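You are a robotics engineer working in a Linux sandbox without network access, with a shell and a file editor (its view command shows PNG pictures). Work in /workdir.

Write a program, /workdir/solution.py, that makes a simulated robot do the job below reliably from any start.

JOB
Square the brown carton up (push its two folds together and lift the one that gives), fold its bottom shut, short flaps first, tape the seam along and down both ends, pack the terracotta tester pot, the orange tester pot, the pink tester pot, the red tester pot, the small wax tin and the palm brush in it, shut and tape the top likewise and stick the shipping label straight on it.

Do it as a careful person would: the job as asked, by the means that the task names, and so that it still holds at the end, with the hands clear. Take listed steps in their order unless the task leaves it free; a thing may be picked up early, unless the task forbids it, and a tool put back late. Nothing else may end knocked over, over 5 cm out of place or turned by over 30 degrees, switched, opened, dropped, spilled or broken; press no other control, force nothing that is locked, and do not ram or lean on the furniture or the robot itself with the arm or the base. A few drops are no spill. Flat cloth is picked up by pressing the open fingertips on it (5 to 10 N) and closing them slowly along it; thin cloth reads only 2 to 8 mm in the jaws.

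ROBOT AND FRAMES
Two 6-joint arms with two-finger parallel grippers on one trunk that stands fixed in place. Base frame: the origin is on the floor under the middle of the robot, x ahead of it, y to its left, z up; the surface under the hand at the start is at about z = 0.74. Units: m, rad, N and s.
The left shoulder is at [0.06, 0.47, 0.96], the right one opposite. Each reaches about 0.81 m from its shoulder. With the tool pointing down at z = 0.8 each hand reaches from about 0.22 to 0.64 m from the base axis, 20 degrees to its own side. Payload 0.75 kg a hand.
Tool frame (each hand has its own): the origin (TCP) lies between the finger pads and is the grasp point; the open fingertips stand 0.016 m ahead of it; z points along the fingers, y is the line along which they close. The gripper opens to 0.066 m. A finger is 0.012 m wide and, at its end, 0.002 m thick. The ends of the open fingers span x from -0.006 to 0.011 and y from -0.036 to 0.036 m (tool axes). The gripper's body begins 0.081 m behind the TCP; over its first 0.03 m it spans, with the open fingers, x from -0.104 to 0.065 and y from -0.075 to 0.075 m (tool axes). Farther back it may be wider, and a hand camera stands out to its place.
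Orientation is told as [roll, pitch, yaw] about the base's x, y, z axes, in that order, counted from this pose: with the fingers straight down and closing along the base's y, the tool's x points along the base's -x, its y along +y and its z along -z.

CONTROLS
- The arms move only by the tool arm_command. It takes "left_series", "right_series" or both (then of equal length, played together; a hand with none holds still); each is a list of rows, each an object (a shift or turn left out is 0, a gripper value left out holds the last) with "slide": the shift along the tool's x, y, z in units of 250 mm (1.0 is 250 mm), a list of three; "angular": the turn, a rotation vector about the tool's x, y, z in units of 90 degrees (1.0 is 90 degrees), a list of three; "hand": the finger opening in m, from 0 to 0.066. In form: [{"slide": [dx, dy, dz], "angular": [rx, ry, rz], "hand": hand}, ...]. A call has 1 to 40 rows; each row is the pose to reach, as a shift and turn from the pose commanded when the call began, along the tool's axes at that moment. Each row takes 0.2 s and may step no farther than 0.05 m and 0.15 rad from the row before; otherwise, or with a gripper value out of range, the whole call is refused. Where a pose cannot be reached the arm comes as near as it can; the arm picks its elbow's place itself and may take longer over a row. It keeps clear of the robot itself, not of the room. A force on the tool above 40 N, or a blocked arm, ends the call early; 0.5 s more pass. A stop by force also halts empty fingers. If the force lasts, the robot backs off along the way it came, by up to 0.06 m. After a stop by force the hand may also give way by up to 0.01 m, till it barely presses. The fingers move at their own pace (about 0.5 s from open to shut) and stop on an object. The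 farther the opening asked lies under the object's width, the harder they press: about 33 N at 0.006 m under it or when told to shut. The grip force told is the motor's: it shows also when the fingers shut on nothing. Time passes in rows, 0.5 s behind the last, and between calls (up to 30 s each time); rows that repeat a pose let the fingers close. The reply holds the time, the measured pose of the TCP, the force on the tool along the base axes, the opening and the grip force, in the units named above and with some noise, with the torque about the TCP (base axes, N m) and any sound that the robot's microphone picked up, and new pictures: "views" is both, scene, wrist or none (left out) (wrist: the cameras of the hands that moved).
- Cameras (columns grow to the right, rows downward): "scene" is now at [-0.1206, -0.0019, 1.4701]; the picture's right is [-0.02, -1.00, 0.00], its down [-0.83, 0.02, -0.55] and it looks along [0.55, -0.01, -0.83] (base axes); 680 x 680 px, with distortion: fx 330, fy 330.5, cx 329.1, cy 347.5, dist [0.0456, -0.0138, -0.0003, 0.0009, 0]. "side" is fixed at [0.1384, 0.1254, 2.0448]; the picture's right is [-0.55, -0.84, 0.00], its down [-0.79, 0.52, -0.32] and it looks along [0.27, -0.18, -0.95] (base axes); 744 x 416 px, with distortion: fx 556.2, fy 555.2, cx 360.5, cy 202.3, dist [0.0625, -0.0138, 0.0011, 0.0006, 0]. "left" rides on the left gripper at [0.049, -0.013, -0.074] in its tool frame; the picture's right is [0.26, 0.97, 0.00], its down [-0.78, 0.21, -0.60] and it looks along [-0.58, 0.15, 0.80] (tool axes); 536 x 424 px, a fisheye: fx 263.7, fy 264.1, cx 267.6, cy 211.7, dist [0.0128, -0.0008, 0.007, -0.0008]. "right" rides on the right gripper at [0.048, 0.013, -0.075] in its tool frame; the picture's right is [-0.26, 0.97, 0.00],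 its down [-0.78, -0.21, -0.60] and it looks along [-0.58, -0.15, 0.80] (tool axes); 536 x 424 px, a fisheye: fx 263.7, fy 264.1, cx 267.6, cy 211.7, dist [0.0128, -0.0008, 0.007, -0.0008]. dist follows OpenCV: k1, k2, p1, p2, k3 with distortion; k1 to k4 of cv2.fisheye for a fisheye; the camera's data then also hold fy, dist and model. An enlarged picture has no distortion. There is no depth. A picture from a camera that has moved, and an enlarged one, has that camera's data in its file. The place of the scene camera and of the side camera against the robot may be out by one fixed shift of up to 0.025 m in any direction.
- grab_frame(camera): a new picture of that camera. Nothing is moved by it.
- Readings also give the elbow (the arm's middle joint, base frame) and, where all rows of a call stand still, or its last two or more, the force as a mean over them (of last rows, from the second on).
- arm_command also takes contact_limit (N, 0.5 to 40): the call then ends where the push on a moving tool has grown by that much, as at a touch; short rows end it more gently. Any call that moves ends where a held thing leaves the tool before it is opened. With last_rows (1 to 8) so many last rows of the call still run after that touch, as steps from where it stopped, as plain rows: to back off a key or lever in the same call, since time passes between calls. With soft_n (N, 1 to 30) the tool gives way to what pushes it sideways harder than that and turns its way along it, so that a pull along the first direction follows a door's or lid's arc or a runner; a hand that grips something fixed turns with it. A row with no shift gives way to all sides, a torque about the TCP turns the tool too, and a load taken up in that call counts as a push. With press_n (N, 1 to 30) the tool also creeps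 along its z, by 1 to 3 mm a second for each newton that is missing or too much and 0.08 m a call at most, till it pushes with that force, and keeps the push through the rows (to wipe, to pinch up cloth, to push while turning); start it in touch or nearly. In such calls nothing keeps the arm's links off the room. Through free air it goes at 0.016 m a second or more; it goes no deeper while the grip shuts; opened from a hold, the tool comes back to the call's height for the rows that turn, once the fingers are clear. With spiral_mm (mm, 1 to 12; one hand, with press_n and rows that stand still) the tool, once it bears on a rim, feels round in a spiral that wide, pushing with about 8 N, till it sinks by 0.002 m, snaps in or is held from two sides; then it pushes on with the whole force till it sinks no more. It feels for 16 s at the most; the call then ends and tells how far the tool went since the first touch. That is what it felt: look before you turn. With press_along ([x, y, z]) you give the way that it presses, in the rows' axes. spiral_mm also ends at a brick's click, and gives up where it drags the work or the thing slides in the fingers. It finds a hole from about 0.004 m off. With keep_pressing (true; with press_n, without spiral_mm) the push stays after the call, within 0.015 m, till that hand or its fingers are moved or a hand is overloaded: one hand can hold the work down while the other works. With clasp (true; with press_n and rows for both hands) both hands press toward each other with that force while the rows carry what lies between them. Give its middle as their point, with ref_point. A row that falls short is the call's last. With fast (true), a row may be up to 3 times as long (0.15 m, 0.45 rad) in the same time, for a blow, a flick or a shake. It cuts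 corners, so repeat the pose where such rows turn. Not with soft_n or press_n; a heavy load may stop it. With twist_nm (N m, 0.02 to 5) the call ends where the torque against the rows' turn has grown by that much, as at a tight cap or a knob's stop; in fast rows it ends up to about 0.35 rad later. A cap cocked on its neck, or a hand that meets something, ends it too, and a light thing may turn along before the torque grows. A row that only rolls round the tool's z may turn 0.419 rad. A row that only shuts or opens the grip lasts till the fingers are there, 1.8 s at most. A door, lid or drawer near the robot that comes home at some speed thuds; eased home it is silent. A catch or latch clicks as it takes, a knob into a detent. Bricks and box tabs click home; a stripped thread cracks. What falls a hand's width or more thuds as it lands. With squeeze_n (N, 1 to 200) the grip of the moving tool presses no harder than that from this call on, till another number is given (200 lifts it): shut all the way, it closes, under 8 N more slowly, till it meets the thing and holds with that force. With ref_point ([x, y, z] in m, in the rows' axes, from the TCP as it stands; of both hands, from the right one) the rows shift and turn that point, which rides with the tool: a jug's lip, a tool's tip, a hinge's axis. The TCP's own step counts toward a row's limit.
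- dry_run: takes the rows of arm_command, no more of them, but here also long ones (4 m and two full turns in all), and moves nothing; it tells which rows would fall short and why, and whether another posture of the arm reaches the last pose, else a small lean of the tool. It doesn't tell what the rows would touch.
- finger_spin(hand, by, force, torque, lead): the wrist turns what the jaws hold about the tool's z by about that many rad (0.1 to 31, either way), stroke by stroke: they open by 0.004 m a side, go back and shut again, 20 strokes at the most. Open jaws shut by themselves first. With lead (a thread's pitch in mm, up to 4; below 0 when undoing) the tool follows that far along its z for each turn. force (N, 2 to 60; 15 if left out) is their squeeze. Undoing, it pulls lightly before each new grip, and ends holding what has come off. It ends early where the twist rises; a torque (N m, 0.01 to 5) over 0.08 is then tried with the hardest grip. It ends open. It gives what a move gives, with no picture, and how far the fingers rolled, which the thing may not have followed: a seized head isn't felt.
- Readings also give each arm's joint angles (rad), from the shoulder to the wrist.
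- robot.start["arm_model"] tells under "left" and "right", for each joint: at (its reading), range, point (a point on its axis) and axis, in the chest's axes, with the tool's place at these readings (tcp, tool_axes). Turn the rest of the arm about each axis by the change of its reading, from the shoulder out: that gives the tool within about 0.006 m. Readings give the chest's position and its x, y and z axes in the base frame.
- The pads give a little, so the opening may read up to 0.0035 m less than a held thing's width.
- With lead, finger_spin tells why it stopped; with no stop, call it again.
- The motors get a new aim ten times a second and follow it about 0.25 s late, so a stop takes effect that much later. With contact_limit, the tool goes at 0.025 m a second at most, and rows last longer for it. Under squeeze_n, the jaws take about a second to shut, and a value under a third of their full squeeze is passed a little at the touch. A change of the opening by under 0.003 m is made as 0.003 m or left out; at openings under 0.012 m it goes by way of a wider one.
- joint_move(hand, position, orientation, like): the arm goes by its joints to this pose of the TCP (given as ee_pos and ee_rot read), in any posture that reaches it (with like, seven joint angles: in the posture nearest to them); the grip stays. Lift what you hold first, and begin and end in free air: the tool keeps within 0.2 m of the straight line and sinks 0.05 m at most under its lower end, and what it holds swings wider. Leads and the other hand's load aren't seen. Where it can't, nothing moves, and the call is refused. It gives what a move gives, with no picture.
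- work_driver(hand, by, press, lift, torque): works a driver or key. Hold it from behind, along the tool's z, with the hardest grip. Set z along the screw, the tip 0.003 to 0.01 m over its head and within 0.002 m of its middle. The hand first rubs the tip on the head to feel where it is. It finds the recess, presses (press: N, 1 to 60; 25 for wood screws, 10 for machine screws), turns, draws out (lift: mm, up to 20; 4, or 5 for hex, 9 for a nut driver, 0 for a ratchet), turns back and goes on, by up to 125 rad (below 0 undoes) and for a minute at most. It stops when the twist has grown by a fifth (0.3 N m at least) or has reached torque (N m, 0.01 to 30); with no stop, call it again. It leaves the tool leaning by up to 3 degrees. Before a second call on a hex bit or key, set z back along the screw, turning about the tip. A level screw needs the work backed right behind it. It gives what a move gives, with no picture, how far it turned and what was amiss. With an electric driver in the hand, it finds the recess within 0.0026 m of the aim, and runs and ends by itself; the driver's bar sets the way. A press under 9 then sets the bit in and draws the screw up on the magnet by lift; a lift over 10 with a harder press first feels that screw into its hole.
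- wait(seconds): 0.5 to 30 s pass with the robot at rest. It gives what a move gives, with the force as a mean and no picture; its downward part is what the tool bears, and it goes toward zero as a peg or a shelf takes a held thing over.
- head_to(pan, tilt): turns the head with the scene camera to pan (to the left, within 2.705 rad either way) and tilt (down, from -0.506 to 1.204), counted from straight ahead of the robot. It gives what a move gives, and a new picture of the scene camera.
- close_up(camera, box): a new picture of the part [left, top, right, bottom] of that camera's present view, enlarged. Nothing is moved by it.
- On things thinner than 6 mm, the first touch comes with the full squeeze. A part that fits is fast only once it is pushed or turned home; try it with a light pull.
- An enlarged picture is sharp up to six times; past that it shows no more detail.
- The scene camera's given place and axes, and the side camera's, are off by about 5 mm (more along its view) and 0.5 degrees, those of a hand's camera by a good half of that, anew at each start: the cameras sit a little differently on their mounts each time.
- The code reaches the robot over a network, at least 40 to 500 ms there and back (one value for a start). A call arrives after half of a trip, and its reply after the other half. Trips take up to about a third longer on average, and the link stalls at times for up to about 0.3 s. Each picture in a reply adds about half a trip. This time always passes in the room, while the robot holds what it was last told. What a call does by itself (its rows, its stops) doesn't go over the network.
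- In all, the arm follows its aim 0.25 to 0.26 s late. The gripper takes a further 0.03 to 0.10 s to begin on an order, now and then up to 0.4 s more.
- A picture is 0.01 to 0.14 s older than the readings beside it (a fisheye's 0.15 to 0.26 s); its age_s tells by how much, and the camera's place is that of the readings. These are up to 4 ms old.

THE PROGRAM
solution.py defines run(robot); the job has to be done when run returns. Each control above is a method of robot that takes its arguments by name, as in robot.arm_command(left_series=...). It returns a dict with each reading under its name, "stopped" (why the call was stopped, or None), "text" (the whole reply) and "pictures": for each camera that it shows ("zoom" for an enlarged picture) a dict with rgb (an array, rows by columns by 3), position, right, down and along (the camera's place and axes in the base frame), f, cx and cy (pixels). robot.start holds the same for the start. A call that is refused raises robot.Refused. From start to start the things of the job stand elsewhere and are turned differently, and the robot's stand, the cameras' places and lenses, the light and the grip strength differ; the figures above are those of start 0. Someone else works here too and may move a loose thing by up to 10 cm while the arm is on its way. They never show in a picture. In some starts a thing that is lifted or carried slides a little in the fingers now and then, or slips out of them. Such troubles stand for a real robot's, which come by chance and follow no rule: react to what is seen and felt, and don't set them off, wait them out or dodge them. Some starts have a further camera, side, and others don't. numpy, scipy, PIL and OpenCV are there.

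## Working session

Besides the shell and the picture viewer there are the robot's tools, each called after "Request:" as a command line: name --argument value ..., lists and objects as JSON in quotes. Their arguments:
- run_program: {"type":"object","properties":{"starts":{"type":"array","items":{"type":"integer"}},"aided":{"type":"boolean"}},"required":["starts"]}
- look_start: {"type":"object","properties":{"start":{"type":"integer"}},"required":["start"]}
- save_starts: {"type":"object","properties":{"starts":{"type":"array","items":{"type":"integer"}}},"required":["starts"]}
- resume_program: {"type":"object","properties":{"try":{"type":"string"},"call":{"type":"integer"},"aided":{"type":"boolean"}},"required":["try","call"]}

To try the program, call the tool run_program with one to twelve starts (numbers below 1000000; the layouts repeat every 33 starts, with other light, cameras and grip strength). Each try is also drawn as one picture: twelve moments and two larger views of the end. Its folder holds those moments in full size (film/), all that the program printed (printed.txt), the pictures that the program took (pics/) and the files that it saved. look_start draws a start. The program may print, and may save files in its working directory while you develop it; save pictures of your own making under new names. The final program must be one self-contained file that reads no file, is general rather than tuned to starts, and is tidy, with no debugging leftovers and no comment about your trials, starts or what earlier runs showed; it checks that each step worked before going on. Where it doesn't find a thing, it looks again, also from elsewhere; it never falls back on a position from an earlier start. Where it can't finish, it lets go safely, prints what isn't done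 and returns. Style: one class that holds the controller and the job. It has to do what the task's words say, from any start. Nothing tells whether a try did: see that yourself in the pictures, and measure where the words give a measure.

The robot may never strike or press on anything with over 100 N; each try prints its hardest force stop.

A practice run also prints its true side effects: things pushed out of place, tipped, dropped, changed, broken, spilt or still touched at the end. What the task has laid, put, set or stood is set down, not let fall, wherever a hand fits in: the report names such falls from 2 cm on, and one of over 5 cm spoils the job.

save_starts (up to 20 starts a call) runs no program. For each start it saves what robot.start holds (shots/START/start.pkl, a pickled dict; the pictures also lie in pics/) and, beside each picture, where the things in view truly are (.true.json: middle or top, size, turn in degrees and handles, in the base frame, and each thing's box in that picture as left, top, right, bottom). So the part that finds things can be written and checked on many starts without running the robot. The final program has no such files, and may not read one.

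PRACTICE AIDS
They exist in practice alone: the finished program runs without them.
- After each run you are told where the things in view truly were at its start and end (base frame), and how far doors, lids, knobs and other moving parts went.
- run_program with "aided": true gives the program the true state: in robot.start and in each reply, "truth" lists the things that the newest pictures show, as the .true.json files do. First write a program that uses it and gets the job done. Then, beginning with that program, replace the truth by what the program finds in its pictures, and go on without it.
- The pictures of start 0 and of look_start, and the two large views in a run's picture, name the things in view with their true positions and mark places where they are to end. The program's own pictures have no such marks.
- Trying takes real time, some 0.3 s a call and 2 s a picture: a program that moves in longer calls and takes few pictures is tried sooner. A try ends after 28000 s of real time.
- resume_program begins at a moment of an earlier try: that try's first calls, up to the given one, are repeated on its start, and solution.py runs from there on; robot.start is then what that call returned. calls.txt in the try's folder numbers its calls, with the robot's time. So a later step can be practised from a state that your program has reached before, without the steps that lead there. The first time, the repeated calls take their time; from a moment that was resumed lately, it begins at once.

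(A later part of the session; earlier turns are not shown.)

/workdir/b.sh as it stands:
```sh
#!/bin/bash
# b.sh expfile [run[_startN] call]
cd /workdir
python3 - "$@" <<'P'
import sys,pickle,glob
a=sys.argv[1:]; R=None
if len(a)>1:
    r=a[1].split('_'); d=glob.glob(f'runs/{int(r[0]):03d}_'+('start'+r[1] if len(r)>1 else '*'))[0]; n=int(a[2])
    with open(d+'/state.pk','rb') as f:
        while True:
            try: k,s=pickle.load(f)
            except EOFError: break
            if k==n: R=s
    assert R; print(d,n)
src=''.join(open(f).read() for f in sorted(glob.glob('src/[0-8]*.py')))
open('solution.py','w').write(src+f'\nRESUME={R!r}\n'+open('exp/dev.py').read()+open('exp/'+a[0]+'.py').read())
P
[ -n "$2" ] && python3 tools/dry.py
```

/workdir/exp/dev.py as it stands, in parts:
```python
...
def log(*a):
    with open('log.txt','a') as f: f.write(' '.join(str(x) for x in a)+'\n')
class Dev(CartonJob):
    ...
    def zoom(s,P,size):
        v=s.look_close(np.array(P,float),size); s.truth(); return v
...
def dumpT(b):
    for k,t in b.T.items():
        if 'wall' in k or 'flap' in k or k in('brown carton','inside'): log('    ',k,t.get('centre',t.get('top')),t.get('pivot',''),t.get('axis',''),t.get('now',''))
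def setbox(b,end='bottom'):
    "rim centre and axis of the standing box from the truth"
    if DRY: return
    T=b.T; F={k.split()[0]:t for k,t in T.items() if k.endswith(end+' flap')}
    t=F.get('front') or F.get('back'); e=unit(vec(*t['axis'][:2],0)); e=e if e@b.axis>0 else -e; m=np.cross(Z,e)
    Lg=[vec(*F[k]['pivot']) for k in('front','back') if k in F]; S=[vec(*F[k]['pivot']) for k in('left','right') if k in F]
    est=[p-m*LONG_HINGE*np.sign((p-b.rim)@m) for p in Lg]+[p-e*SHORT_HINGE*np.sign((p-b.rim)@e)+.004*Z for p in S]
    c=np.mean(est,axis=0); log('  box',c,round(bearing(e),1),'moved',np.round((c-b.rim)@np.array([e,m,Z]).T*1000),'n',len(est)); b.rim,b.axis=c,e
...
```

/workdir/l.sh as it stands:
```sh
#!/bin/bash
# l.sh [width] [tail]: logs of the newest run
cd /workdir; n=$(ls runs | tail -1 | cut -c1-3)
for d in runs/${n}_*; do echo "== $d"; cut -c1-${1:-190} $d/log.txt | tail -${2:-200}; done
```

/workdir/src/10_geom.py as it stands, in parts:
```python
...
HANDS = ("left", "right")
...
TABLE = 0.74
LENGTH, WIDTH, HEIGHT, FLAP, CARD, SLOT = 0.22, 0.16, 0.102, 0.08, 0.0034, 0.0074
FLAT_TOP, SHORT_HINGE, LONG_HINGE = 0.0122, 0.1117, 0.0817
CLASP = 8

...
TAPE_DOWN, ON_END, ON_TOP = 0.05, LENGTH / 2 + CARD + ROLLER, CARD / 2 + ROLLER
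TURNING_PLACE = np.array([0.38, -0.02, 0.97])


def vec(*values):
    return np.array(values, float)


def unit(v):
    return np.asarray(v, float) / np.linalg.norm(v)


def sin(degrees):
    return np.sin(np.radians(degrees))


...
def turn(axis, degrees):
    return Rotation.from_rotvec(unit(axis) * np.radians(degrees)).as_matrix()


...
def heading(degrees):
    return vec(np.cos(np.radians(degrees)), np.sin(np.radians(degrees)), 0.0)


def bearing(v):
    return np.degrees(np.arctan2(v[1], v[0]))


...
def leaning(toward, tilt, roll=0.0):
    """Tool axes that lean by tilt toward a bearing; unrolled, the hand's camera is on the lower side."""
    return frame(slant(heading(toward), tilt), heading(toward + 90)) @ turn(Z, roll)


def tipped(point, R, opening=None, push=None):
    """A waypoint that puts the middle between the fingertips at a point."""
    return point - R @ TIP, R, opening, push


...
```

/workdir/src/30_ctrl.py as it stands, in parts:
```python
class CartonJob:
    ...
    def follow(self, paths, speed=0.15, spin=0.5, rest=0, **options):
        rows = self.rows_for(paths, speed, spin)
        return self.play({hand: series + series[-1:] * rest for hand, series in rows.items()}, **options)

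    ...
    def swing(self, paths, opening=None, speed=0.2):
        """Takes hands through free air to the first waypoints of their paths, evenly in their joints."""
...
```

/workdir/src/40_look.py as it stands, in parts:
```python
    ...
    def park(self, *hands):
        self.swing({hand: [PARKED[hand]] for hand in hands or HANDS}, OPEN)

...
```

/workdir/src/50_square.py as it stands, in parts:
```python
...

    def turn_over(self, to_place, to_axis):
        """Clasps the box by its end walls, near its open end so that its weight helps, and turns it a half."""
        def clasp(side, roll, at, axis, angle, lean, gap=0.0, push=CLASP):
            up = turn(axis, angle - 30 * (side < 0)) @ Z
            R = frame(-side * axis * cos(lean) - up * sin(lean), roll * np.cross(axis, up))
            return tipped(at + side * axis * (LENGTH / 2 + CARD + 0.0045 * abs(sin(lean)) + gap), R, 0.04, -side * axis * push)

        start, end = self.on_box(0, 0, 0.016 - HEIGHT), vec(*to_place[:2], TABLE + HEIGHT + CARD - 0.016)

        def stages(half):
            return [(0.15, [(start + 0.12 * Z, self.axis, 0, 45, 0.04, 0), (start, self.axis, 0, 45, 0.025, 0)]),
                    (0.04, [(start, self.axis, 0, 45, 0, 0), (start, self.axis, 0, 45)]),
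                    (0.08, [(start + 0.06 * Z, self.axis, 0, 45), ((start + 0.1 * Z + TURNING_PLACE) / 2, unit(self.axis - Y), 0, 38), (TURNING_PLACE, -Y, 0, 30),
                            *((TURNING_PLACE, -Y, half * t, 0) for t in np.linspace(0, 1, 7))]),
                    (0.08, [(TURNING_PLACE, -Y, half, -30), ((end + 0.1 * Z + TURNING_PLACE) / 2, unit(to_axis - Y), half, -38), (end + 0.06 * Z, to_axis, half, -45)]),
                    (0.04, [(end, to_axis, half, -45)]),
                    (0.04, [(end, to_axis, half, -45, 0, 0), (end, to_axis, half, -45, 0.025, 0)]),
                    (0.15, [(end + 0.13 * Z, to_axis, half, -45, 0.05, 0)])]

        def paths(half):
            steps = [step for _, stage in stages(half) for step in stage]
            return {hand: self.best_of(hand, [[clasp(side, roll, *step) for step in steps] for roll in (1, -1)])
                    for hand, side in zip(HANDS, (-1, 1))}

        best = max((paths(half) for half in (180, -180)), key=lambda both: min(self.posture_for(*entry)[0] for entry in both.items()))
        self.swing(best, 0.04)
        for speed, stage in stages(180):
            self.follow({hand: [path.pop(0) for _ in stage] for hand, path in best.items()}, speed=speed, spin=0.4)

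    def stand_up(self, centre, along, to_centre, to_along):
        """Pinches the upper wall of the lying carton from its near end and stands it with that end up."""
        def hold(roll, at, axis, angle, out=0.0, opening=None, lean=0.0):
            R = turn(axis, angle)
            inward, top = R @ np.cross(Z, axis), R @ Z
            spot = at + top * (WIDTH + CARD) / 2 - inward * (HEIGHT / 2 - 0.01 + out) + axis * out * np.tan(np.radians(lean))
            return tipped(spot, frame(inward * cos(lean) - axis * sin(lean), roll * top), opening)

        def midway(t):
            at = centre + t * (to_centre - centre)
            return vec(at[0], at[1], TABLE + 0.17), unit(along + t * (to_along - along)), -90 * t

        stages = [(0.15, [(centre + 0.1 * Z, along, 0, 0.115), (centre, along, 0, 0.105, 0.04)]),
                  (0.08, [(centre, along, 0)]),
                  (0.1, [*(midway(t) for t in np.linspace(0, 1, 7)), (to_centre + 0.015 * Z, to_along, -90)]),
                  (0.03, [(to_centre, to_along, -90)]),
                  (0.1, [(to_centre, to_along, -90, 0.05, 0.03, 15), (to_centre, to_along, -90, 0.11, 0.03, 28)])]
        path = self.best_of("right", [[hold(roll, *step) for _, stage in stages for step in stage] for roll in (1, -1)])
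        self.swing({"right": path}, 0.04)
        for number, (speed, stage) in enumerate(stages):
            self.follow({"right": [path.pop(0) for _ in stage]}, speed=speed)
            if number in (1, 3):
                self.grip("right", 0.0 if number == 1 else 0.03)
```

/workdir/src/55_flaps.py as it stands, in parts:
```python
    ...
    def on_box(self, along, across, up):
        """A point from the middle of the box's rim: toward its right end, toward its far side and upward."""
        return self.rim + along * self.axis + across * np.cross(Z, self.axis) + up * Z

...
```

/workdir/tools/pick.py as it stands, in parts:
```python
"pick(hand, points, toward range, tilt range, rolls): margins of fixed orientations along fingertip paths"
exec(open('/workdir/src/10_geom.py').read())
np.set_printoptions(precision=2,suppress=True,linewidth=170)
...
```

View /workdir/tmp/m.png

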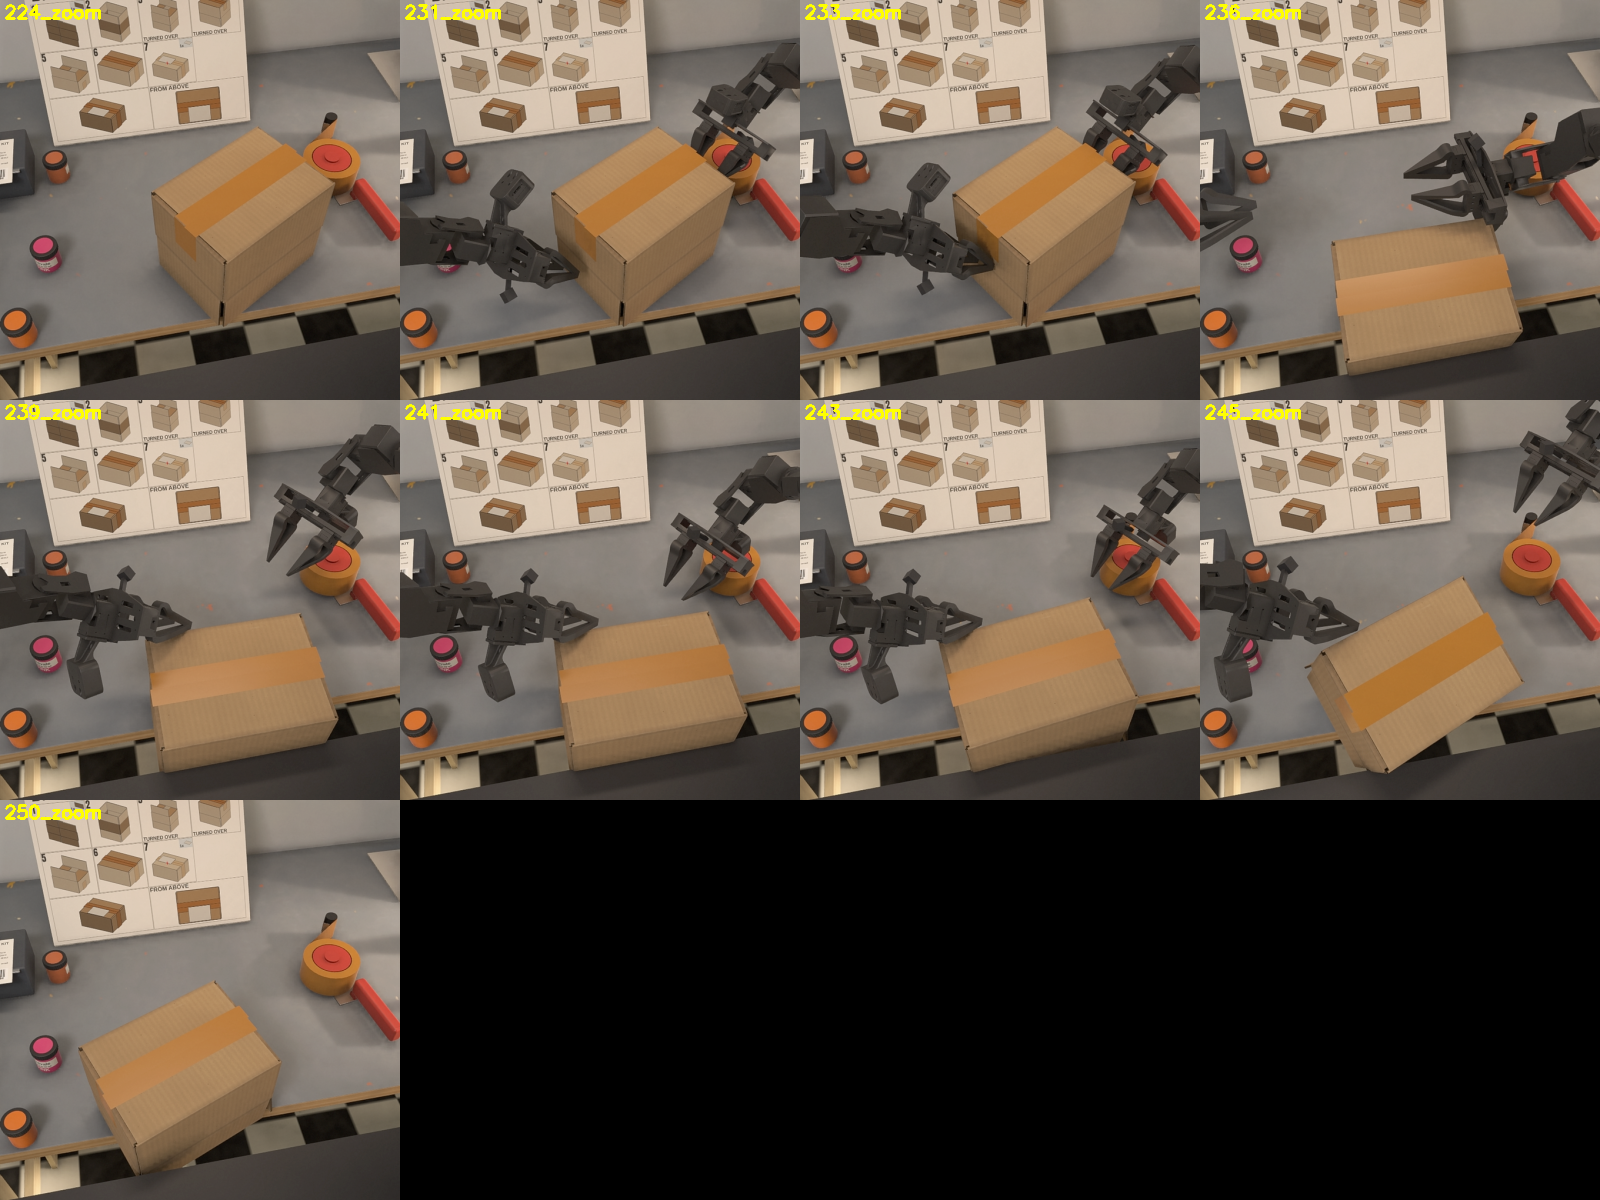

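```bash
cd /workdir && cat > exp/e47.py <<'E'
def script(b):
    b.watch=(vec(.38,-.1,.92),.5)
    F=b.follow; n=[0]
    def fine(paths,**k):
        n[0]+=1
        if n[0]!=3: return F(paths,**k)
        for i in range(len(paths['left'])):
            F({h:p[i:i+1] for h,p in paths.items()},**k)
        raise RuntimeError('stop')
    b.follow=fine
    b.turn_over(vec(.398,-.186),heading(-60))
E
./b.sh e47 64 180
```

```text
runs/064_start22 180
DRY t=35 Traceback (most recent call last):
  File "solution.py", line 990, in run
  File "solution.py", line 1061, in script
  File "solution.py", line 738, in turn_over
  File "solution.py", line 1059, in fine
RuntimeError: stop
```

Request:
resume_program --try "064_start22" --call 180 --aided true

```text
start 22: the program ran to its end; ended at 453 s after 28 calls; force stops 0; side effects: kit carton is still touched; kit carton back is still touched; picture: runs/066_start22/film.png
truly, at the start (base frame, m): brown carton middle [0.48, -0.005, 0.742], turned -90.0 degrees; terracotta tester pot middle [0.656, 0.117, 0.766], turned 44.0 degrees; brown carton inside top [0.435, -0.005, 0.823], turned -90.0 degrees; orange tester pot middle [0.316, 0.181, 0.766], turned 121.0 degrees; pink tester pot middle [0.449, 0.139, 0.766], turned -119.0 degrees; red tester pot middle [0.467, 0.268, 0.766], turned -69.0 degrees; small wax tin middle [0.548, 0.328, 0.754], turned -126.0 degrees; palm brush middle [0.35, 0.31, 0.771], turned 65.0 degrees; shipping label middle [0.64, 0.225, 0.815], turned -90.0 degrees; brown carton left bottom flap middle [0.393, 0.025, 0.748], turned to 0.0 degrees (shut 90.0, open 0.0); brown carton front bottom flap middle [0.389, -0.005, 0.742], turned to 0.0 degrees (shut 90.0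, open 0.0); brown carton left wall middle [0.48, 0.025, 0.748], turned to 2.0 degrees (shut 90.0, open 0.0); brown carton back bottom flap middle [0.389, -0.165, 0.751], turned to 0.0 degrees (shut 90.0, open 0.0); brown carton back wall middle [0.48, -0.165, 0.751], turned to 178.0 degrees (shut 90.0, open 0.0); brown carton left top flap middle [0.567, 0.025, 0.748], turned to 0.0 degrees (shut 90.0, open 0.0); brown carton front top flap middle [0.571, -0.005, 0.742], turned to 0.0 degrees (shut 90.0, open 0.0)
truly, at the end (base frame, m): brown carton middle [0.177, -0.128, 0.846], turned -96.0 degrees; terracotta tester pot middle [0.656, 0.117, 0.766], turned 44.0 degrees; brown carton inside top [0.235, -0.127, 0.918], turned -96.0 degrees; orange tester pot middle [0.316, 0.181, 0.766], turned 121.0 degrees; pink tester pot middle [0.449, 0.139, 0.766], turned -119.0 degrees; red tester pot middle [0.467, 0.268, 0.766], turned -69.0 degrees; small wax tin middle [0.548, 0.328, 0.754], turned -126.0 degrees; palm brush middle [0.35, 0.31, 0.771], turned 65.0 degrees; shipping label middle [0.64, 0.225, 0.815], turned -90.0 degrees; brown carton back wall middle [0.327, -0.141, 0.908], turned to 91.1 degrees (shut 90.0, open 0.0); brown carton back bottom flap middle [0.271, -0.132, 0.939], turned to 90.2 degrees (shut 90.0, open 0.0); brown carton back top flap middle [0.366, -0.153, 0.827], turned to -7.1 degrees (shut 90.0, open 0.0); brown carton right bottom flap middle [0.228, -0.199, 0.927], turned to 89.9 degrees (shut 90.0, open 0.0); brown carton left bottom flap middle [0.241, -0.058, 0.913], turned to 89.9 degrees (shut 90.0, open 0.0); brown carton left wall middle [0.264, -0.024, 0.866], turned to 88.9 degrees (shut 90.0, open 0.0); brown carton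 right wall middle [0.241, -0.245, 0.888], turned to 88.9 degrees (shut 90.0, open 0.0)
truly, parts that move: brown carton left bottom flap turns from 90 (shut) to 0 (open) degrees: 0 at the start, 0 to 90 on the way, 89.9 at the end; brown carton front bottom flap turns from 90 (shut) to 0 (open) degrees: 0 at the start, 0 to 90.2 on the way, 90.2 at the end; brown carton left wall turns from 90 (shut) to 0 (open) degrees: 2 at the start, 2 to 88.9 on the way, 88.9 at the end; brown carton back bottom flap turns from 90 (shut) to 0 (open) degrees: 0 at the start, 0 to 90.3 on the way, 90.2 at the end; brown carton back wall turns from 90 (shut) to 0 (open) degrees: 178 at the start, 91.1 to 178 on the way, 91.1 at the end; brown carton left top flap turns from 90 (shut) to 0 (open) degrees: 0 at the start, 0 to 0 on the way, -0 at the end; brown carton front top flap turns from 90 (shut) to 0 (open) degrees: 0 at the start, 0 to 0 on the way, 0 at the end; brown carton right wall turns from 90 (shut) to 0 (open) degrees: 88.8 at the start, 88.8 to 88.9 on the way, 88.9 at the end
```

```bash
cd /workdir && ./l.sh 170 70 | grep -v '^     ' | tail -38; python3 tools/m.py last -k zoom -c 4 -s 400
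```

```text
#187 t=431 r tip=[ 0.463 -0.281  0.842] d=[8 2 6] dR=[ 3  0 -3] F=[ 15 -14  -4] o=39.8 g=0
  @188 brown carton [0.325, -0.226, 0.871] y-59.0 t90 | Bb=90 Lb=90 Lt=-0 Lw=89 Rb=90 Rt=0 Rw=89
#189 t=432 l tip=[ 0.335 -0.084  0.892] d=[-4 -2 -4] dR=[-1  1  1] F=[-8 15 -4] o=40.4 g=0
#189 t=432 r tip=[ 0.463 -0.28   0.904] d=[7 4 8] dR=[ 4  0 -2] F=[  7 -13  -5] o=39.8 g=0
  @190 brown carton [0.325, -0.225, 0.871] y-58.0 t90 | Bb=90 Lb=90 Lt=-0 Lw=89 Rb=90 Rt=0 Rw=89
#191 t=435 l tip=[ 0.355 -0.004  0.965] d=[ -4 -15  12] dR=[-3  2  2] F=[ 7 -6 -1] o=40.4 g=0
#191 t=435 r tip=[ 0.406 -0.181  0.968] d=[-12  33  15] dR=[5 2 1] F=[ 9  2 -1] o=39.8 g=0
  @192 brown carton [0.291, -0.189, 0.871] y-68.0 t90 | Bb=90 Bw=91 Fb=90 Lb=90 Lw=89 Rb=90 Rw=89
#193 t=437 l tip=[0.371 0.073 0.984] d=[ -9 -22  14] dR=[-4  2  0] F=[-6  3  1] o=40.4 g=0
#193 t=437 r tip=[ 0.369 -0.115  0.981] d=[-11  21  11] dR=[3 1 1] F=[ 8  4 -1] o=39.8 g=0
  @194 brown carton [0.291, -0.189, 0.871] y-68.0 t90 | Bb=90 Bw=91 Fb=90 Lb=90 Lw=89 Rb=90 Rw=89
#195 t=439 l tip=[0.366 0.08  0.971] d=[-14 -14   1] dR=[ 0  0 -2] F=[ 1 -2  4] o=40.4 g=0
#195 t=439 r tip=[ 0.375 -0.124  0.983] d=[-5  9 13] dR=[ 1 -1  1] F=[ 2 -3 14] o=39.8 g=0
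  @196 brown carton [0.296, -0.186, 0.871] y-68.0 t90 | Bb=90 Bw=91 Fb=90 Lb=90 Lw=89 Rb=90 Rw=89
#197 t=441 l tip=[0.366 0.079 0.972] d=[-14 -14   2] dR=[ 0  0 -2] F=[-4  2  3] o=40.4 g=0
#197 t=441 r tip=[ 0.371 -0.122  0.973] d=[-9 11  3] dR=[0 0 2] F=[-3 -2  2] o=39.8 g=0
  @198 brown carton [0.275, -0.187, 0.871] y-70.0 t90 | Bb=90 Bw=91 Fb=90 Lb=90 Lw=89 Rb=90 Rw=89
#199 t=444 l tip=[0.366 0.079 0.972] d=[-14 -14   2] dR=[ 0  0 -2] F=[-5  1  3] o=40.4 g=0
#199 t=444 r tip=[ 0.386 -0.128  0.995] d=[ 6  5 25] dR=[ 3 -5  0] F=[ 1 -4 20] o=39.8 g=0
  @200 brown carton [0.262, -0.191, 0.87] y-70.0 t90 | Bb=90 Bw=91 Fb=90 Lb=90 Lw=89 Rb=90 Rw=89
#201 t=446 l tip=[0.366 0.079 0.972] d=[-14 -15   2] dR=[ 0  0 -2] F=[0 0 2] o=40.4 g=0
#201 t=446 r tip=[ 0.388 -0.127  1.   ] d=[ 8  6 30] dR=[ 3 -4 -1] F=[ 1 -2 25] o=39.8 g=0
  @202 brown carton [0.223, -0.194, 0.867] y-68.0 t90 | Bb=90 Bw=91 Fb=90 Lb=90 Lw=89 Rb=90 Rw=89
#203 t=449 l tip=[0.366 0.08  0.97 ] d=[-14 -13   0] dR=[ 0  0 -2] F=[1 0 2] o=40.4 g=0
#203 t=449 r tip=[ 0.405 -0.139  1.004] d=[25 -5 34] dR=[ 4 -5 -3] F=[16 -3 25] o=39.8 g=0
  @204 brown carton [0.203, -0.183, 0.866] y-75.0 t89 | Bb=90 Bw=91 Fb=90 Lb=90 Lw=89 Rb=90 Rw=89
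#205 t=451 l tip=[0.365 0.08  0.968] d=[-15 -13  -2] dR=[ 0  0 -2] F=[ 5 -1 -4] o=40.4 g=0
#205 t=451 r tip=[ 0.388 -0.13   0.981] d=[ 8  3 11] dR=[ 2 -1 -1] F=[10  0 10] o=39.8 g=0
  @206 brown carton [0.174, -0.13, 0.859] y-92.0 t83 | Bb=90 Bt=-7 Bw=91 Fb=90 Lb=90 Lw=89 Rb=90
#207 t=453 l tip=[0.365 0.08  0.971] d=[-15 -13   1] dR=[ 0  0 -2] F=[ 2 -2 -4] o=40.4 g=0
#207 t=453 r tip=[ 0.378 -0.124  0.977] d=[-2 10  7] dR=[ 1 -1  1] F=[11  2  2] o=39.8 g=0
  @208 brown carton [0.177, -0.128, 0.846] y-96.0 t68 | Bb=90 Bt=-7 Bw=91 Lb=90 Lw=89 Rb=90 Rw=89
Traceback (most recent call last):
  File "solution.py", line 990, in run
  File "solution.py", line 1061, in script
  File "solution.py", line 738, in turn_over
  File "solution.py", line 1059, in fine
RuntimeError: stop
runs/066_start22 13
```

View /workdir/tmp/m.png

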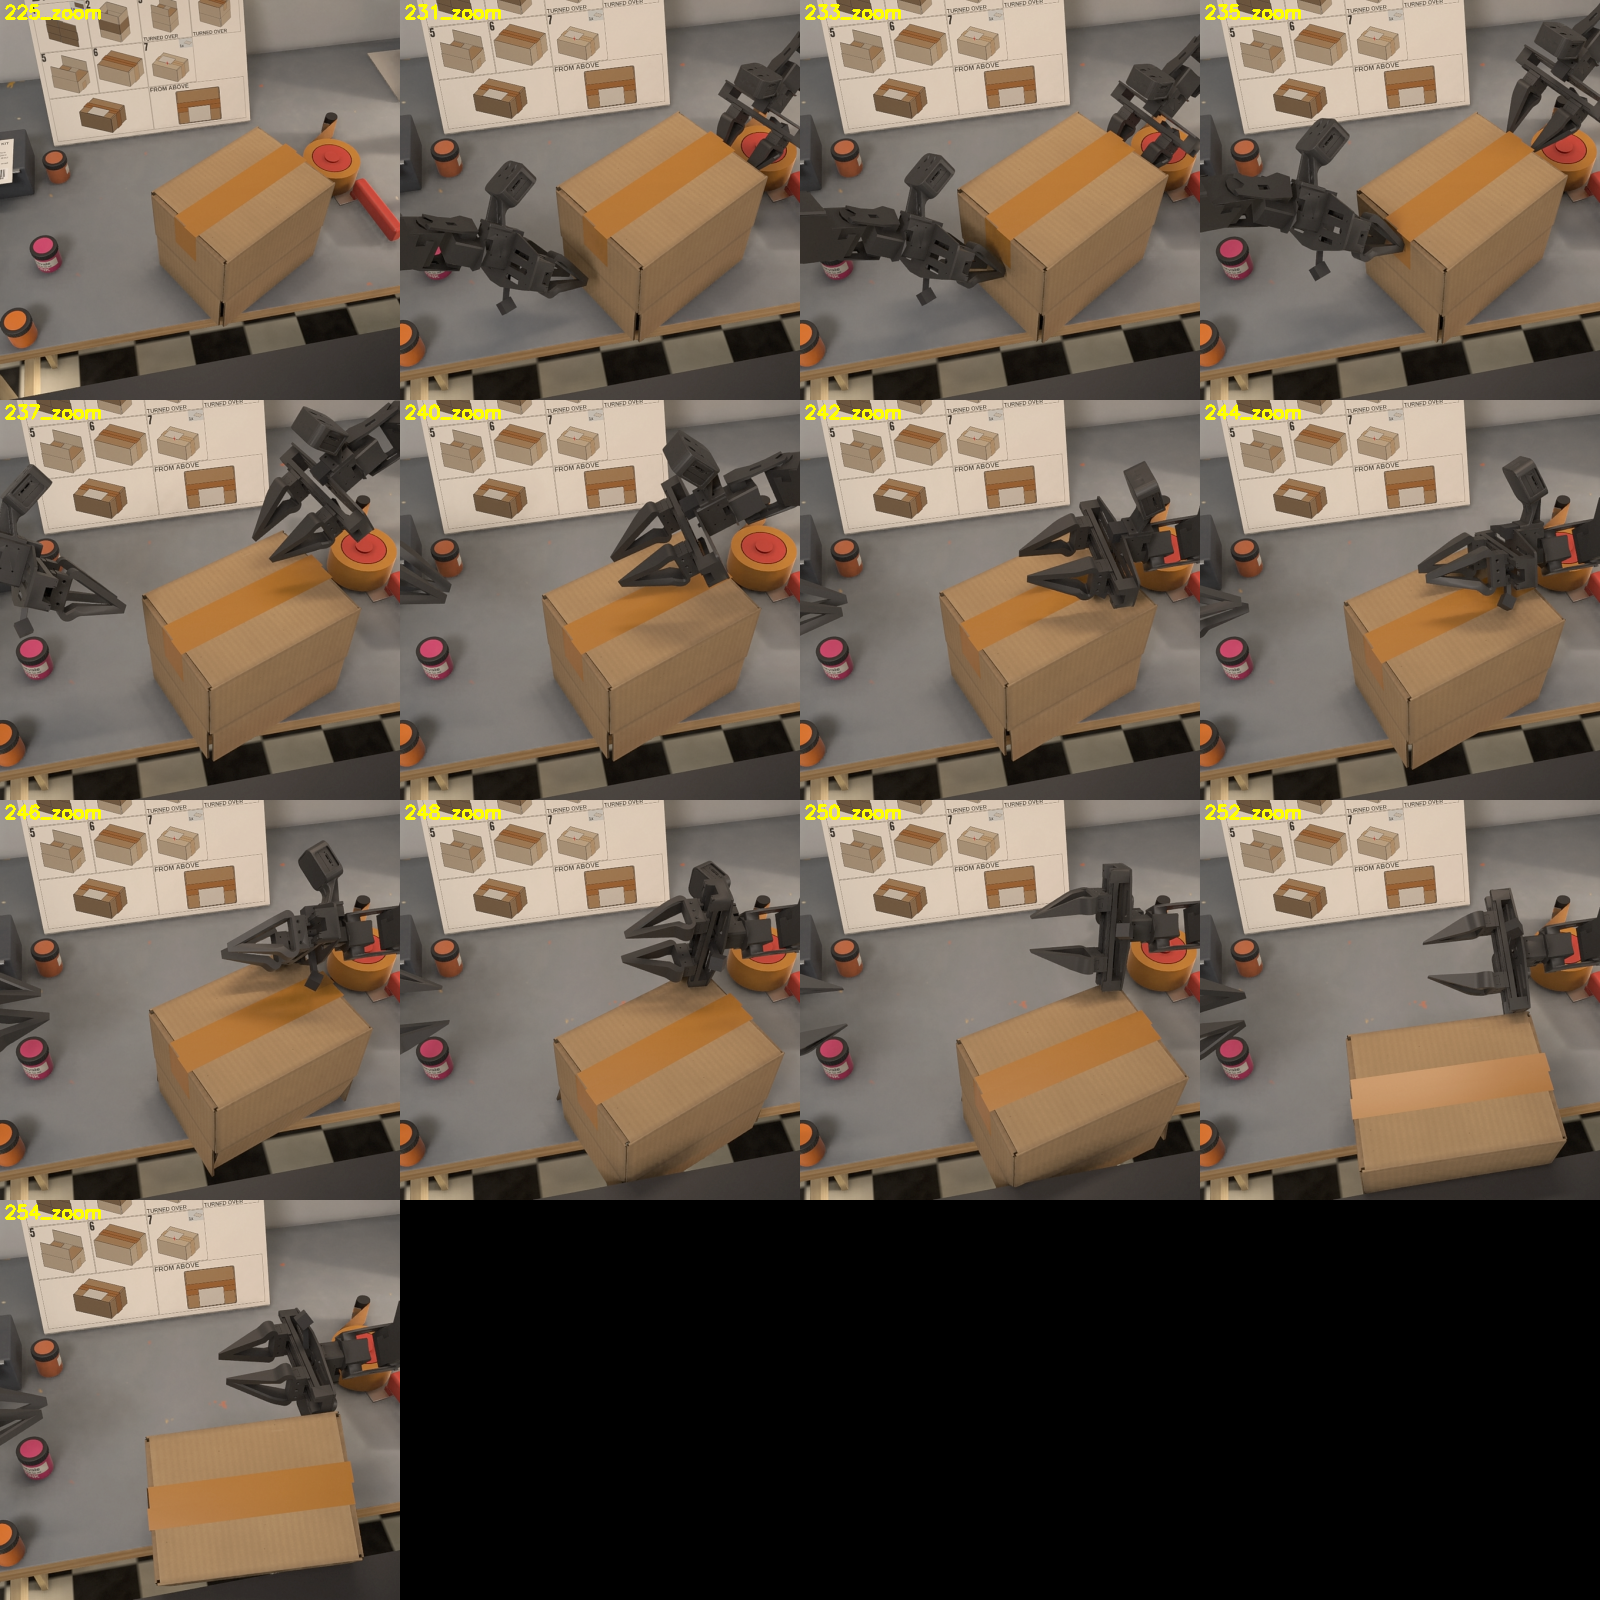

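```bash
cd /workdir && cat > exp/e48.py <<'E'
def script(b):
    b.quiet=True; W=(vec(.40,-.18,.9),.5); b.zoom(*W)
    def clasp(side, lean, o, up=0, gap=0.0, push=0):
        axis=b.axis; R=leaning(bearing(-side*axis),90-lean)
        return tipped(b.on_box(0,0,-.06+up) + side * axis * (LENGTH / 2 + CARD + 0.0045 * abs(sin(lean)) + gap), R, o, -side * axis * push)
    both=lambda *S:{h:[clasp(side,*s) for s in S] for h,side in zip(HANDS,(-1,1))}
    b.swing(both((8,.04,.12,.04),(8,.04,0,.02)),.04)
    for lean,o,F in ((8,.04,5),(8,0,5),(20,0,5),(20,.04,5),(32,0,5),(45,0,5),(45,.04,14)):
        log('---',lean,o,F)
        b.follow(both((lean,o,0,.015)))
        b.quiet=False
        b.follow(both((lean,o,0,0),(lean,o,0,0,F),(lean,o,.025,0,F)),speed=.04); b.zoom(*W); b.quiet=True
        b.follow(both((lean,o,0,0,F),(lean,o,0,0,0),(lean,o,0,.015)),speed=.04); b.zoom(*W); setbox(b)
E
./b.sh e48 64 180
```

```text
runs/064_start22 180
DRY t=58 ok
```

Request:
resume_program --try "064_start22" --call 180 --aided true

```text
start 22: the program ran to its end; ended at 436 s after 10 calls; force stops 0; side effects: none; picture: runs/067_start22/film.png
truly, at the start (base frame, m): brown carton middle [0.48, -0.005, 0.742], turned -90.0 degrees; terracotta tester pot middle [0.656, 0.117, 0.766], turned 44.0 degrees; brown carton inside top [0.435, -0.005, 0.823], turned -90.0 degrees; orange tester pot middle [0.316, 0.181, 0.766], turned 121.0 degrees; pink tester pot middle [0.449, 0.139, 0.766], turned -119.0 degrees; red tester pot middle [0.467, 0.268, 0.766], turned -69.0 degrees; small wax tin middle [0.548, 0.328, 0.754], turned -126.0 degrees; palm brush middle [0.35, 0.31, 0.771], turned 65.0 degrees; shipping label middle [0.64, 0.225, 0.815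], turned -90.0 degrees; brown carton left bottom flap middle [0.393, 0.025, 0.748], turned to 0.0 degrees (shut 90.0, open 0.0); brown carton front bottom flap middle [0.389, -0.005, 0.742], turned to 0.0 degrees (shut 90.0, open 0.0); brown carton left wall middle [0.48, 0.025, 0.748], turned to 2.0 degrees (shut 90.0, open 0.0); brown carton back bottom flap middle [0.389, -0.165, 0.751], turned to 0.0 degrees (shut 90.0, open 0.0); brown carton back wall middle [0.48, -0.165, 0.751], turned to 178.0 degrees (shut 90.0, open 0.0); brown carton left top flap middle [0.567, 0.025, 0.748], turned to 0.0 degrees (shut 90.0, open 0.0); brown carton front top flap middle [0.571, -0.005, 0.742], turned to 0.0 degrees (shut 90.0, open 0.0)
truly, at the end (base frame, m): brown carton middle [0.326, -0.223, 0.871], turned -59.0 degrees; terracotta tester pot middle [0.656, 0.117, 0.766], turned 44.0 degrees; brown carton inside top [0.396, -0.181, 0.916], turned -59.0 degrees; orange tester pot middle [0.316, 0.181, 0.766], turned 121.0 degrees; pink tester pot middle [0.449, 0.139, 0.766], turned -119.0 degrees; red tester pot middle [0.467, 0.268, 0.766], turned -69.0 degrees; small wax tin middle [0.548, 0.328, 0.754], turned -126.0 degrees; palm brush middle [0.35, 0.31, 0.771], turned 65.0 degrees; shipping label middle [0.64, 0.225, 0.815], turned -90.0 degrees; brown carton left wall middle [0.34, -0.086, 0.871], turned to 88.8 degrees (shut 90.0, open 0.0); brown carton right wall middle [0.454, -0.279, 0.871], turned to 88.8 degrees (shut 90.0, open 0.0); brown carton left bottom flap middle [0.36, -0.122, 0.918], turned to 90.0 degrees (shut 90.0, open 0.0); brown carton right top flap middle [0.454, -0.279, 0.784], turned to 0.0 degrees (shut 90.0, open 0.0); brown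 carton right bottom flap middle [0.434, -0.243, 0.918], turned to 90.0 degrees (shut 90.0, open 0.0); brown carton left top flap middle [0.34, -0.086, 0.784], turned to -0.0 degrees (shut 90.0, open 0.0); red tape gun middle [0.518, -0.418, 0.769], turned 10.0 degrees
truly, parts that move: brown carton left bottom flap turns from 90 (shut) to 0 (open) degrees: 0 at the start, 0 to 90 on the way, 90 at the end; brown carton front bottom flap turns from 90 (shut) to 0 (open) degrees: 0 at the start, 0 to 90.2 on the way, 90.2 at the end; brown carton left wall turns from 90 (shut) to 0 (open) degrees: 2 at the start, 2 to 88.8 on the way, 88.8 at the end; brown carton back bottom flap turns from 90 (shut) to 0 (open) degrees: 0 at the start, 0 to 90.3 on the way, 90.3 at the end; brown carton back wall turns from 90 (shut) to 0 (open) degrees: 178 at the start, 91.2 to 178 on the way, 91.2 at the end; brown carton left top flap turns from 90 (shut) to 0 (open) degrees: 0 at the start, 0 to 0 on the way, -0 at the end; brown carton front top flap turns from 90 (shut) to 0 (open) degrees: 0 at the start, 0 to 0 on the way, 0 at the end; brown carton right wall turns from 90 (shut) to 0 (open) degrees: 88.8 at the start, 88.8 to 88.8 on the way, 88.8 at the end
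```

```bash
cd /workdir && ./l.sh 125 70 | grep -v '^     ' | tail -50
```

```text
== runs/067_start22
  @181 brown carton [0.326, -0.223, 0.871] y-60.0 t90 | red tape gun [0.518, -0.418, 0.769] y10.0 t0 | Fb=90 Rb=90 Rt=0 Rw=89
--- 8 0.04 5
#187 t=433 l tip=[ 0.339 -0.085  0.887] d=[-2 -1  0] dR=[ 0  0 -1] F=[ 0 -1 -6] o=40.5 g=0
#187 t=433 r tip=[ 0.455 -0.278  0.886] d=[ 1  4 -1] dR=[ 1  0 -1] F=[12 -5 -6] o=40.0 g=1
  @188 brown carton [0.325, -0.222, 0.896] y-59.0 t90 | Fb=90 Lb=90 Lt=-0 Lw=89 Rb=90 Rt=0 Rw=89
  @190 brown carton [0.326, -0.223, 0.871] y-59.0 t90 | red tape gun [0.518, -0.418, 0.769] y10.0 t0 | Lb=90 Lt=-0 Lw=89 Rb=9
Traceback (most recent call last):
  File "solution.py", line 990, in run
  File "solution.py", line 1063, in script
  File "solution.py", line 1031, in setbox
TypeError: 'NoneType' object is not subscriptable
```

```bash
cd /workdir && sed -i 's/; setbox(b)$//' exp/e48.py && ./b.sh e48 64 180
```

```text
runs/064_start22 180
DRY t=58 ok
```

Request:
resume_program --try "064_start22" --call 180 --aided true

```text
start 22: the program ran to its end; ended at 478 s after 40 calls; force stops 0; side effects: kit carton right is still touched; kit carton left is still touched; picture: runs/068_start22/film.png
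truly, at the start (base frame, m): brown carton middle [0.48, -0.005, 0.742], turned -90.0 degrees; terracotta tester pot middle [0.656, 0.117, 0.766], turned 44.0 degrees; brown carton inside top [0.435, -0.005, 0.823], turned -90.0 degrees; orange tester pot middle [0.316, 0.181, 0.766], turned 121.0 degrees; pink tester pot middle [0.449, 0.139, 0.766], turned -119.0 degrees; red tester pot middle [0.467, 0.268, 0.766], turned -69.0 degrees; small wax tin middle [0.548, 0.328, 0.754], turned -126.0 degrees; palm brush middle [0.35, 0.31, 0.771], turned 65.0 degrees; shipping label middle [0.64, 0.225, 0.815], turned -90.0 degrees; brown carton left bottom flap middle [0.393, 0.025, 0.748], turned to 0.0 degrees (shut 90.0, open 0.0); brown carton front bottom flap middle [0.389, -0.005, 0.742], turned to 0.0 degrees (shut 90.0, open 0.0); brown carton left wall middle [0.48, 0.025, 0.748], turned to 2.0 degrees (shut 90.0, open 0.0); brown carton back bottom flap middle [0.389, -0.165, 0.751], turned to 0.0 degrees (shut 90.0, open 0.0); brown carton back wall middle [0.48, -0.165, 0.751], turned to 178.0 degrees (shut 90.0, open 0.0); brown carton left top flap middle [0.567, 0.025, 0.748], turned to 0.0 degrees (shut 90.0, open 0.0); brown carton front top flap middle [0.571, -0.005, 0.742], turned to 0.0 degrees (shut 90.0, open 0.0)
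truly, at the end (base frame, m): brown carton middle [0.329, -0.225, 0.871], turned -59.0 degrees; terracotta tester pot middle [0.656, 0.117, 0.766], turned 44.0 degrees; brown carton inside top [0.399, -0.182, 0.916], turned -59.0 degrees; orange tester pot middle [0.316, 0.181, 0.766], turned 121.0 degrees; pink tester pot middle [0.449, 0.139, 0.766], turned -119.0 degrees; red tester pot middle [0.467, 0.268, 0.766], turned -69.0 degrees; small wax tin middle [0.548, 0.328, 0.754], turned -126.0 degrees; palm brush middle [0.35, 0.31, 0.771], turned 65.0 degrees; shipping label middle [0.64, 0.225, 0.815], turned -90.0 degrees; brown carton left wall middle [0.342, -0.088, 0.871], turned to 88.8 degrees (shut 90.0, open 0.0); brown carton right wall middle [0.458, -0.279, 0.871], turned to 88.8 degrees (shut 90.0, open 0.0); brown carton right bottom flap middle [0.437, -0.244, 0.918], turned to 89.9 degrees (shut 90.0, open 0.0); brown carton left bottom flap middle [0.362, -0.123, 0.918], turned to 89.9 degrees (shut 90.0, open 0.0); brown carton left top flap middle [0.342, -0.088, 0.784], turned to -0.0 degrees (shut 90.0, open 0.0); brown carton right top flap middle [0.458, -0.279, 0.784], turned to 0.0 degrees (shut 90.0, open 0.0); brown carton back bottom flap middle [0.436, -0.164, 0.922], turned to 90.2 degrees (shut 90.0, open 0.0)
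truly, parts that move: brown carton left bottom flap turns from 90 (shut) to 0 (open) degrees: 0 at the start, 0 to 90 on the way, 89.9 at the end; brown carton front bottom flap turns from 90 (shut) to 0 (open) degrees: 0 at the start, 0 to 90.2 on the way, 90.1 at the end; brown carton left wall turns from 90 (shut) to 0 (open) degrees: 2 at the start, 2 to 88.8 on the way, 88.8 at the end; brown carton back bottom flap turns from 90 (shut) to 0 (open) degrees: 0 at the start, 0 to 90.3 on the way, 90.2 at the end; brown carton back wall turns from 90 (shut) to 0 (open) degrees: 178 at the start, 91.2 to 178 on the way, 91.2 at the end; brown carton left top flap turns from 90 (shut) to 0 (open) degrees: 0 at the start, 0 to 0 on the way, -0 at the end; brown carton front top flap turns from 90 (shut) to 0 (open) degrees: 0 at the start, 0 to 0 on the way, 0 at the end; brown carton right wall turns from 90 (shut) to 0 (open) degrees: 88.8 at the start, 88.8 to 88.8 on the way, 88.8 at the end
```

```bash
cd /workdir && ./l.sh 100 70 | grep -v '^     ' | tail -50
```

```text
== runs/068_start22
  @181 brown carton [0.326, -0.223, 0.871] y-60.0 t90 | red tape gun [0.518, -0.418, 0.769] y10.0 t0
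--- 8 0.04 5
#187 t=433 l tip=[ 0.339 -0.085  0.887] d=[-1 -1  0] dR=[0 0 0] F=[ 0 -3 -8] o=40.6 g=1
#187 t=433 r tip=[ 0.455 -0.278  0.885] d=[ 1  3 -2] dR=[ 1  0 -1] F=[13 -5 -6] o=40.0 g=1
  @188 brown carton [0.326, -0.221, 0.896] y-60.0 t90 | Fb=90 Lb=90 Lt=-0 Lw=89 Rb=90 Rt=0 Rw=89
  @190 brown carton [0.326, -0.223, 0.871] y-59.0 t90 | red tape gun [0.518, -0.418, 0.769] y10.0 t0
--- 8 0 5
#192 t=440 l tip=[ 0.34  -0.084  0.887] d=[0 0 0] dR=[0 0 0] F=[ 1 -3 -7] o=0.0 g=23
#192 t=440 r tip=[ 0.453 -0.278  0.885] d=[-1  3 -2] dR=[1 0 0] F=[13 -5 -6] o=0.0 g=26
  @193 brown carton [0.325, -0.22, 0.895] y-60.0 t90 | Fb=90 Lb=90 Lt=-0 Lw=89 Rb=90 Rt=0 Rw=89
  @195 brown carton [0.326, -0.22, 0.871] y-61.0 t90 | Fb=90 Lb=90 Lt=-0 Lw=89 Rb=90 Rt=0 Rw=89
--- 20 0 5
#197 t=446 l tip=[ 0.341 -0.083  0.888] d=[1 0 1] dR=[0 0 0] F=[-1  1 -5] o=0.0 g=23
#197 t=446 r tip=[ 0.456 -0.28   0.89 ] d=[1 2 3] dR=[ 1  0 -1] F=[12 -7 -4] o=0.0 g=26
  @198 brown carton [0.327, -0.223, 0.871] y-59.0 t90 | Bb=90 Lb=90 Lt=-0 Lw=89 Rb=90 Rt=0 Rw=89
  @200 brown carton [0.328, -0.223, 0.871] y-59.0 t90 | Bb=90 Lb=90 Lt=-0 Lw=89 Rb=90 Rt=0 Rw=89
--- 20 0.04 5
#202 t=453 l tip=[ 0.341 -0.083  0.887] d=[1 0 0] dR=[0 0 0] F=[-1  1 -6] o=40.0 g=0
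#202 t=453 r tip=[ 0.456 -0.28   0.889] d=[2 2 2] dR=[ 1  0 -1] F=[13 -6 -5] o=40.0 g=0
  @203 brown carton [0.327, -0.222, 0.871] y-59.0 t90 | Bb=90 Lb=90 Lt=-0 Lw=89 Rb=90 Rt=0 Rw=89
  @205 brown carton [0.328, -0.223, 0.871] y-59.0 t90 | Bb=90 Lb=90 Lt=-0 Lw=89 Rb=90 Rt=0 Rw=89
--- 32 0 5
#207 t=460 l tip=[ 0.34  -0.081  0.886] d=[ 1  1 -1] dR=[0 0 0] F=[-6  7 -5] o=0.0 g=26
#207 t=460 r tip=[ 0.457 -0.279  0.891] d=[3 4 4] dR=[ 2  0 -1] F=[ 5 -7 -4] o=0.0 g=26
  @208 brown carton [0.327, -0.222, 0.871] y-58.0 t90 | Bb=90 Lb=90 Lt=-0 Lw=89 Rb=90 Rt=0 Rw=89
  @210 brown carton [0.328, -0.223, 0.871] y-58.0 t90 | Bb=90 Lb=90 Lt=-0 Lw=89 Rb=90 Rt=0 Rw=89
--- 45 0 5
#212 t=467 l tip=[ 0.338 -0.081  0.884] d=[-1  1 -3] dR=[0 0 0] F=[-6  9 -7] o=0.0 g=26
#212 t=467 r tip=[ 0.458 -0.28   0.891] d=[3 3 4] dR=[ 2  0 -1] F=[ 5 -8 -5] o=0.0 g=25
  @213 brown carton [0.328, -0.223, 0.872] y-58.0 t90 | Bb=90 Lb=90 Lt=-0 Lw=89 Rb=90 Rt=0 Rw=89
  @215 brown carton [0.329, -0.224, 0.871] y-58.0 t90 | Fb=90 Lb=90 Lt=-0 Lw=89 Rb=90 Rt=0 Rw=89
--- 45 0.04 14
#217 t=475 l tip=[ 0.338 -0.08   0.861] d=[0 0 0] dR=[0 0 0] F=[0 2 3] o=40.0 g=0
#217 t=475 r tip=[ 0.467 -0.277  0.892] d=[0 0 0] dR=[0 0 0] F=[-1 -2  3] o=40.0 g=0
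    ['stopped in row 12 (right hand): the arm was blocked (hand on something outside); the commanded
  @218 brown carton [0.326, -0.221, 0.871] y-59.0 t90 | Bb=90 Lb=90 Lt=-0 Lw=89 Rb=90 Rt=0 Rw=89
#219 t=478 l tip=[ 0.34  -0.084  0.865] d=[0 0 0] dR=[0 0 0] F=[-1  2  0] o=40.0 g=0
#219 t=478 r tip=[ 0.469 -0.28   0.882] d=[0 0 0] dR=[0 0 0] F=[-6 -1 -1] o=40.0 g=0
    ['stopped in row 9 (right hand): the arm was blocked (hand on something outside); the commanded 
  @220 brown carton [0.329, -0.225, 0.871] y-59.0 t90 | Bb=90 Lb=90 Lt=-0 Lw=89 Rb=90 Rt=0 Rw=89
```

```bash
cd /workdir && python3 - <<'E'
f='src/50_square.py'; s=open(f).read()
i=s.index('    def turn_over'); j=s.index('    def stand_up')
s=s[:i]+'''    def lay_down(self, to_centre, to_axis):
        """Clasps the box between level fingertips, off its middle so that its weight helps, and lays it on its far side."""
        def clasp(side, at, axis, angle, gap=0.0, push=CLASP):
            R = turn(axis, angle + 90) @ leaning(bearing(-side * axis), 90)
            spot = at + turn(axis, angle) @ (0.014 * Z - 0.062 * np.cross(Z, axis))
            return tipped(spot + side * axis * (LENGTH / 2 + CARD + gap), R, 0.03, -side * axis * push)

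        def midway(t):
            at = centre + t * (to_centre - centre)
            return vec(at[0], at[1], TABLE + 0.18), unit(self.axis + t * (to_axis - self.axis)), -90 * t

        centre = self.on_box(0, 0, -HEIGHT / 2)
        stages = [(0.15, [(centre + 0.1 * Z, self.axis, 0, 0.04, 0), (centre, self.axis, 0, 0.02, 0)]),
                  (0.04, [(centre, self.axis, 0, 0, 0), (centre, self.axis, 0)]),
                  (0.08, [*(midway(t) for t in np.linspace(0, 1, 7)), (to_centre + 0.02 * Z, to_axis, -90)]),
                  (0.04, [(to_centre, to_axis, -90)]),
                  (0.04, [(to_centre, to_axis, -90, 0, 0), (to_centre, to_axis, -90, 0.025, 0)]),
                  (0.15, [(to_centre + 0.1 * Z, to_axis, -90, 0.04, 0)])]
        paths = {hand: [clasp(side, *step) for _, stage in stages for step in stage] for hand, side in zip(HANDS, (-1, 1))}
        self.swing(paths, 0.03)
        for speed, stage in stages:
            self.follow({hand: [path.pop(0) for _ in stage] for hand, path in paths.items()}, speed=speed, spin=0.4)

'''+s[j:]
open(f,'w').write(s)
f='src/10_geom.py'; s=open(f).read()
s=s.replace('CLASP = 8','CLASP = 6').replace('TURNING_PLACE = np.array([0.38, -0.02, 0.97])\n','')
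open(f,'w').write(s)
E
cat > exp/e47.py <<'E'
def script(b):
    b.watch=(vec(.42,-.14,.9),.55)
    c,e=vec(.47,-.13,.74+.0834),heading(-73)
    pf=b.posture_for
    def show(h,p):
        r=pf(h,p); log('posture',h,len(p),np.round(r[0],2),r[1]); return r
    b.posture_for=show; b.SKIP+=('posture_for','SKIP')
    b.lay_down(c,e)
    b.park(); b.zoom(*b.watch); dumpT(b)
E
./b.sh e47 64 180; grep posture tmp/dry/log.txt
```

```text
runs/064_start22 180
DRY t=9 Traceback (most recent call last):
  File "solution.py", line 983, in run
  File "solution.py", line 1051, in script
  File "solution.py", line 729, in lay_down
  File "solution.py", line 553, in swing
RuntimeError: the right hand can't reach [ 0.424 -0.363  0.985]

posture left 16 0.23 [-1.315  0.426  1.986 -0.351 -0.872  1.802]
posture right 16 -0.33 [-0.141  0.643  1.568 -2.008 -2.087 -0.758]
```

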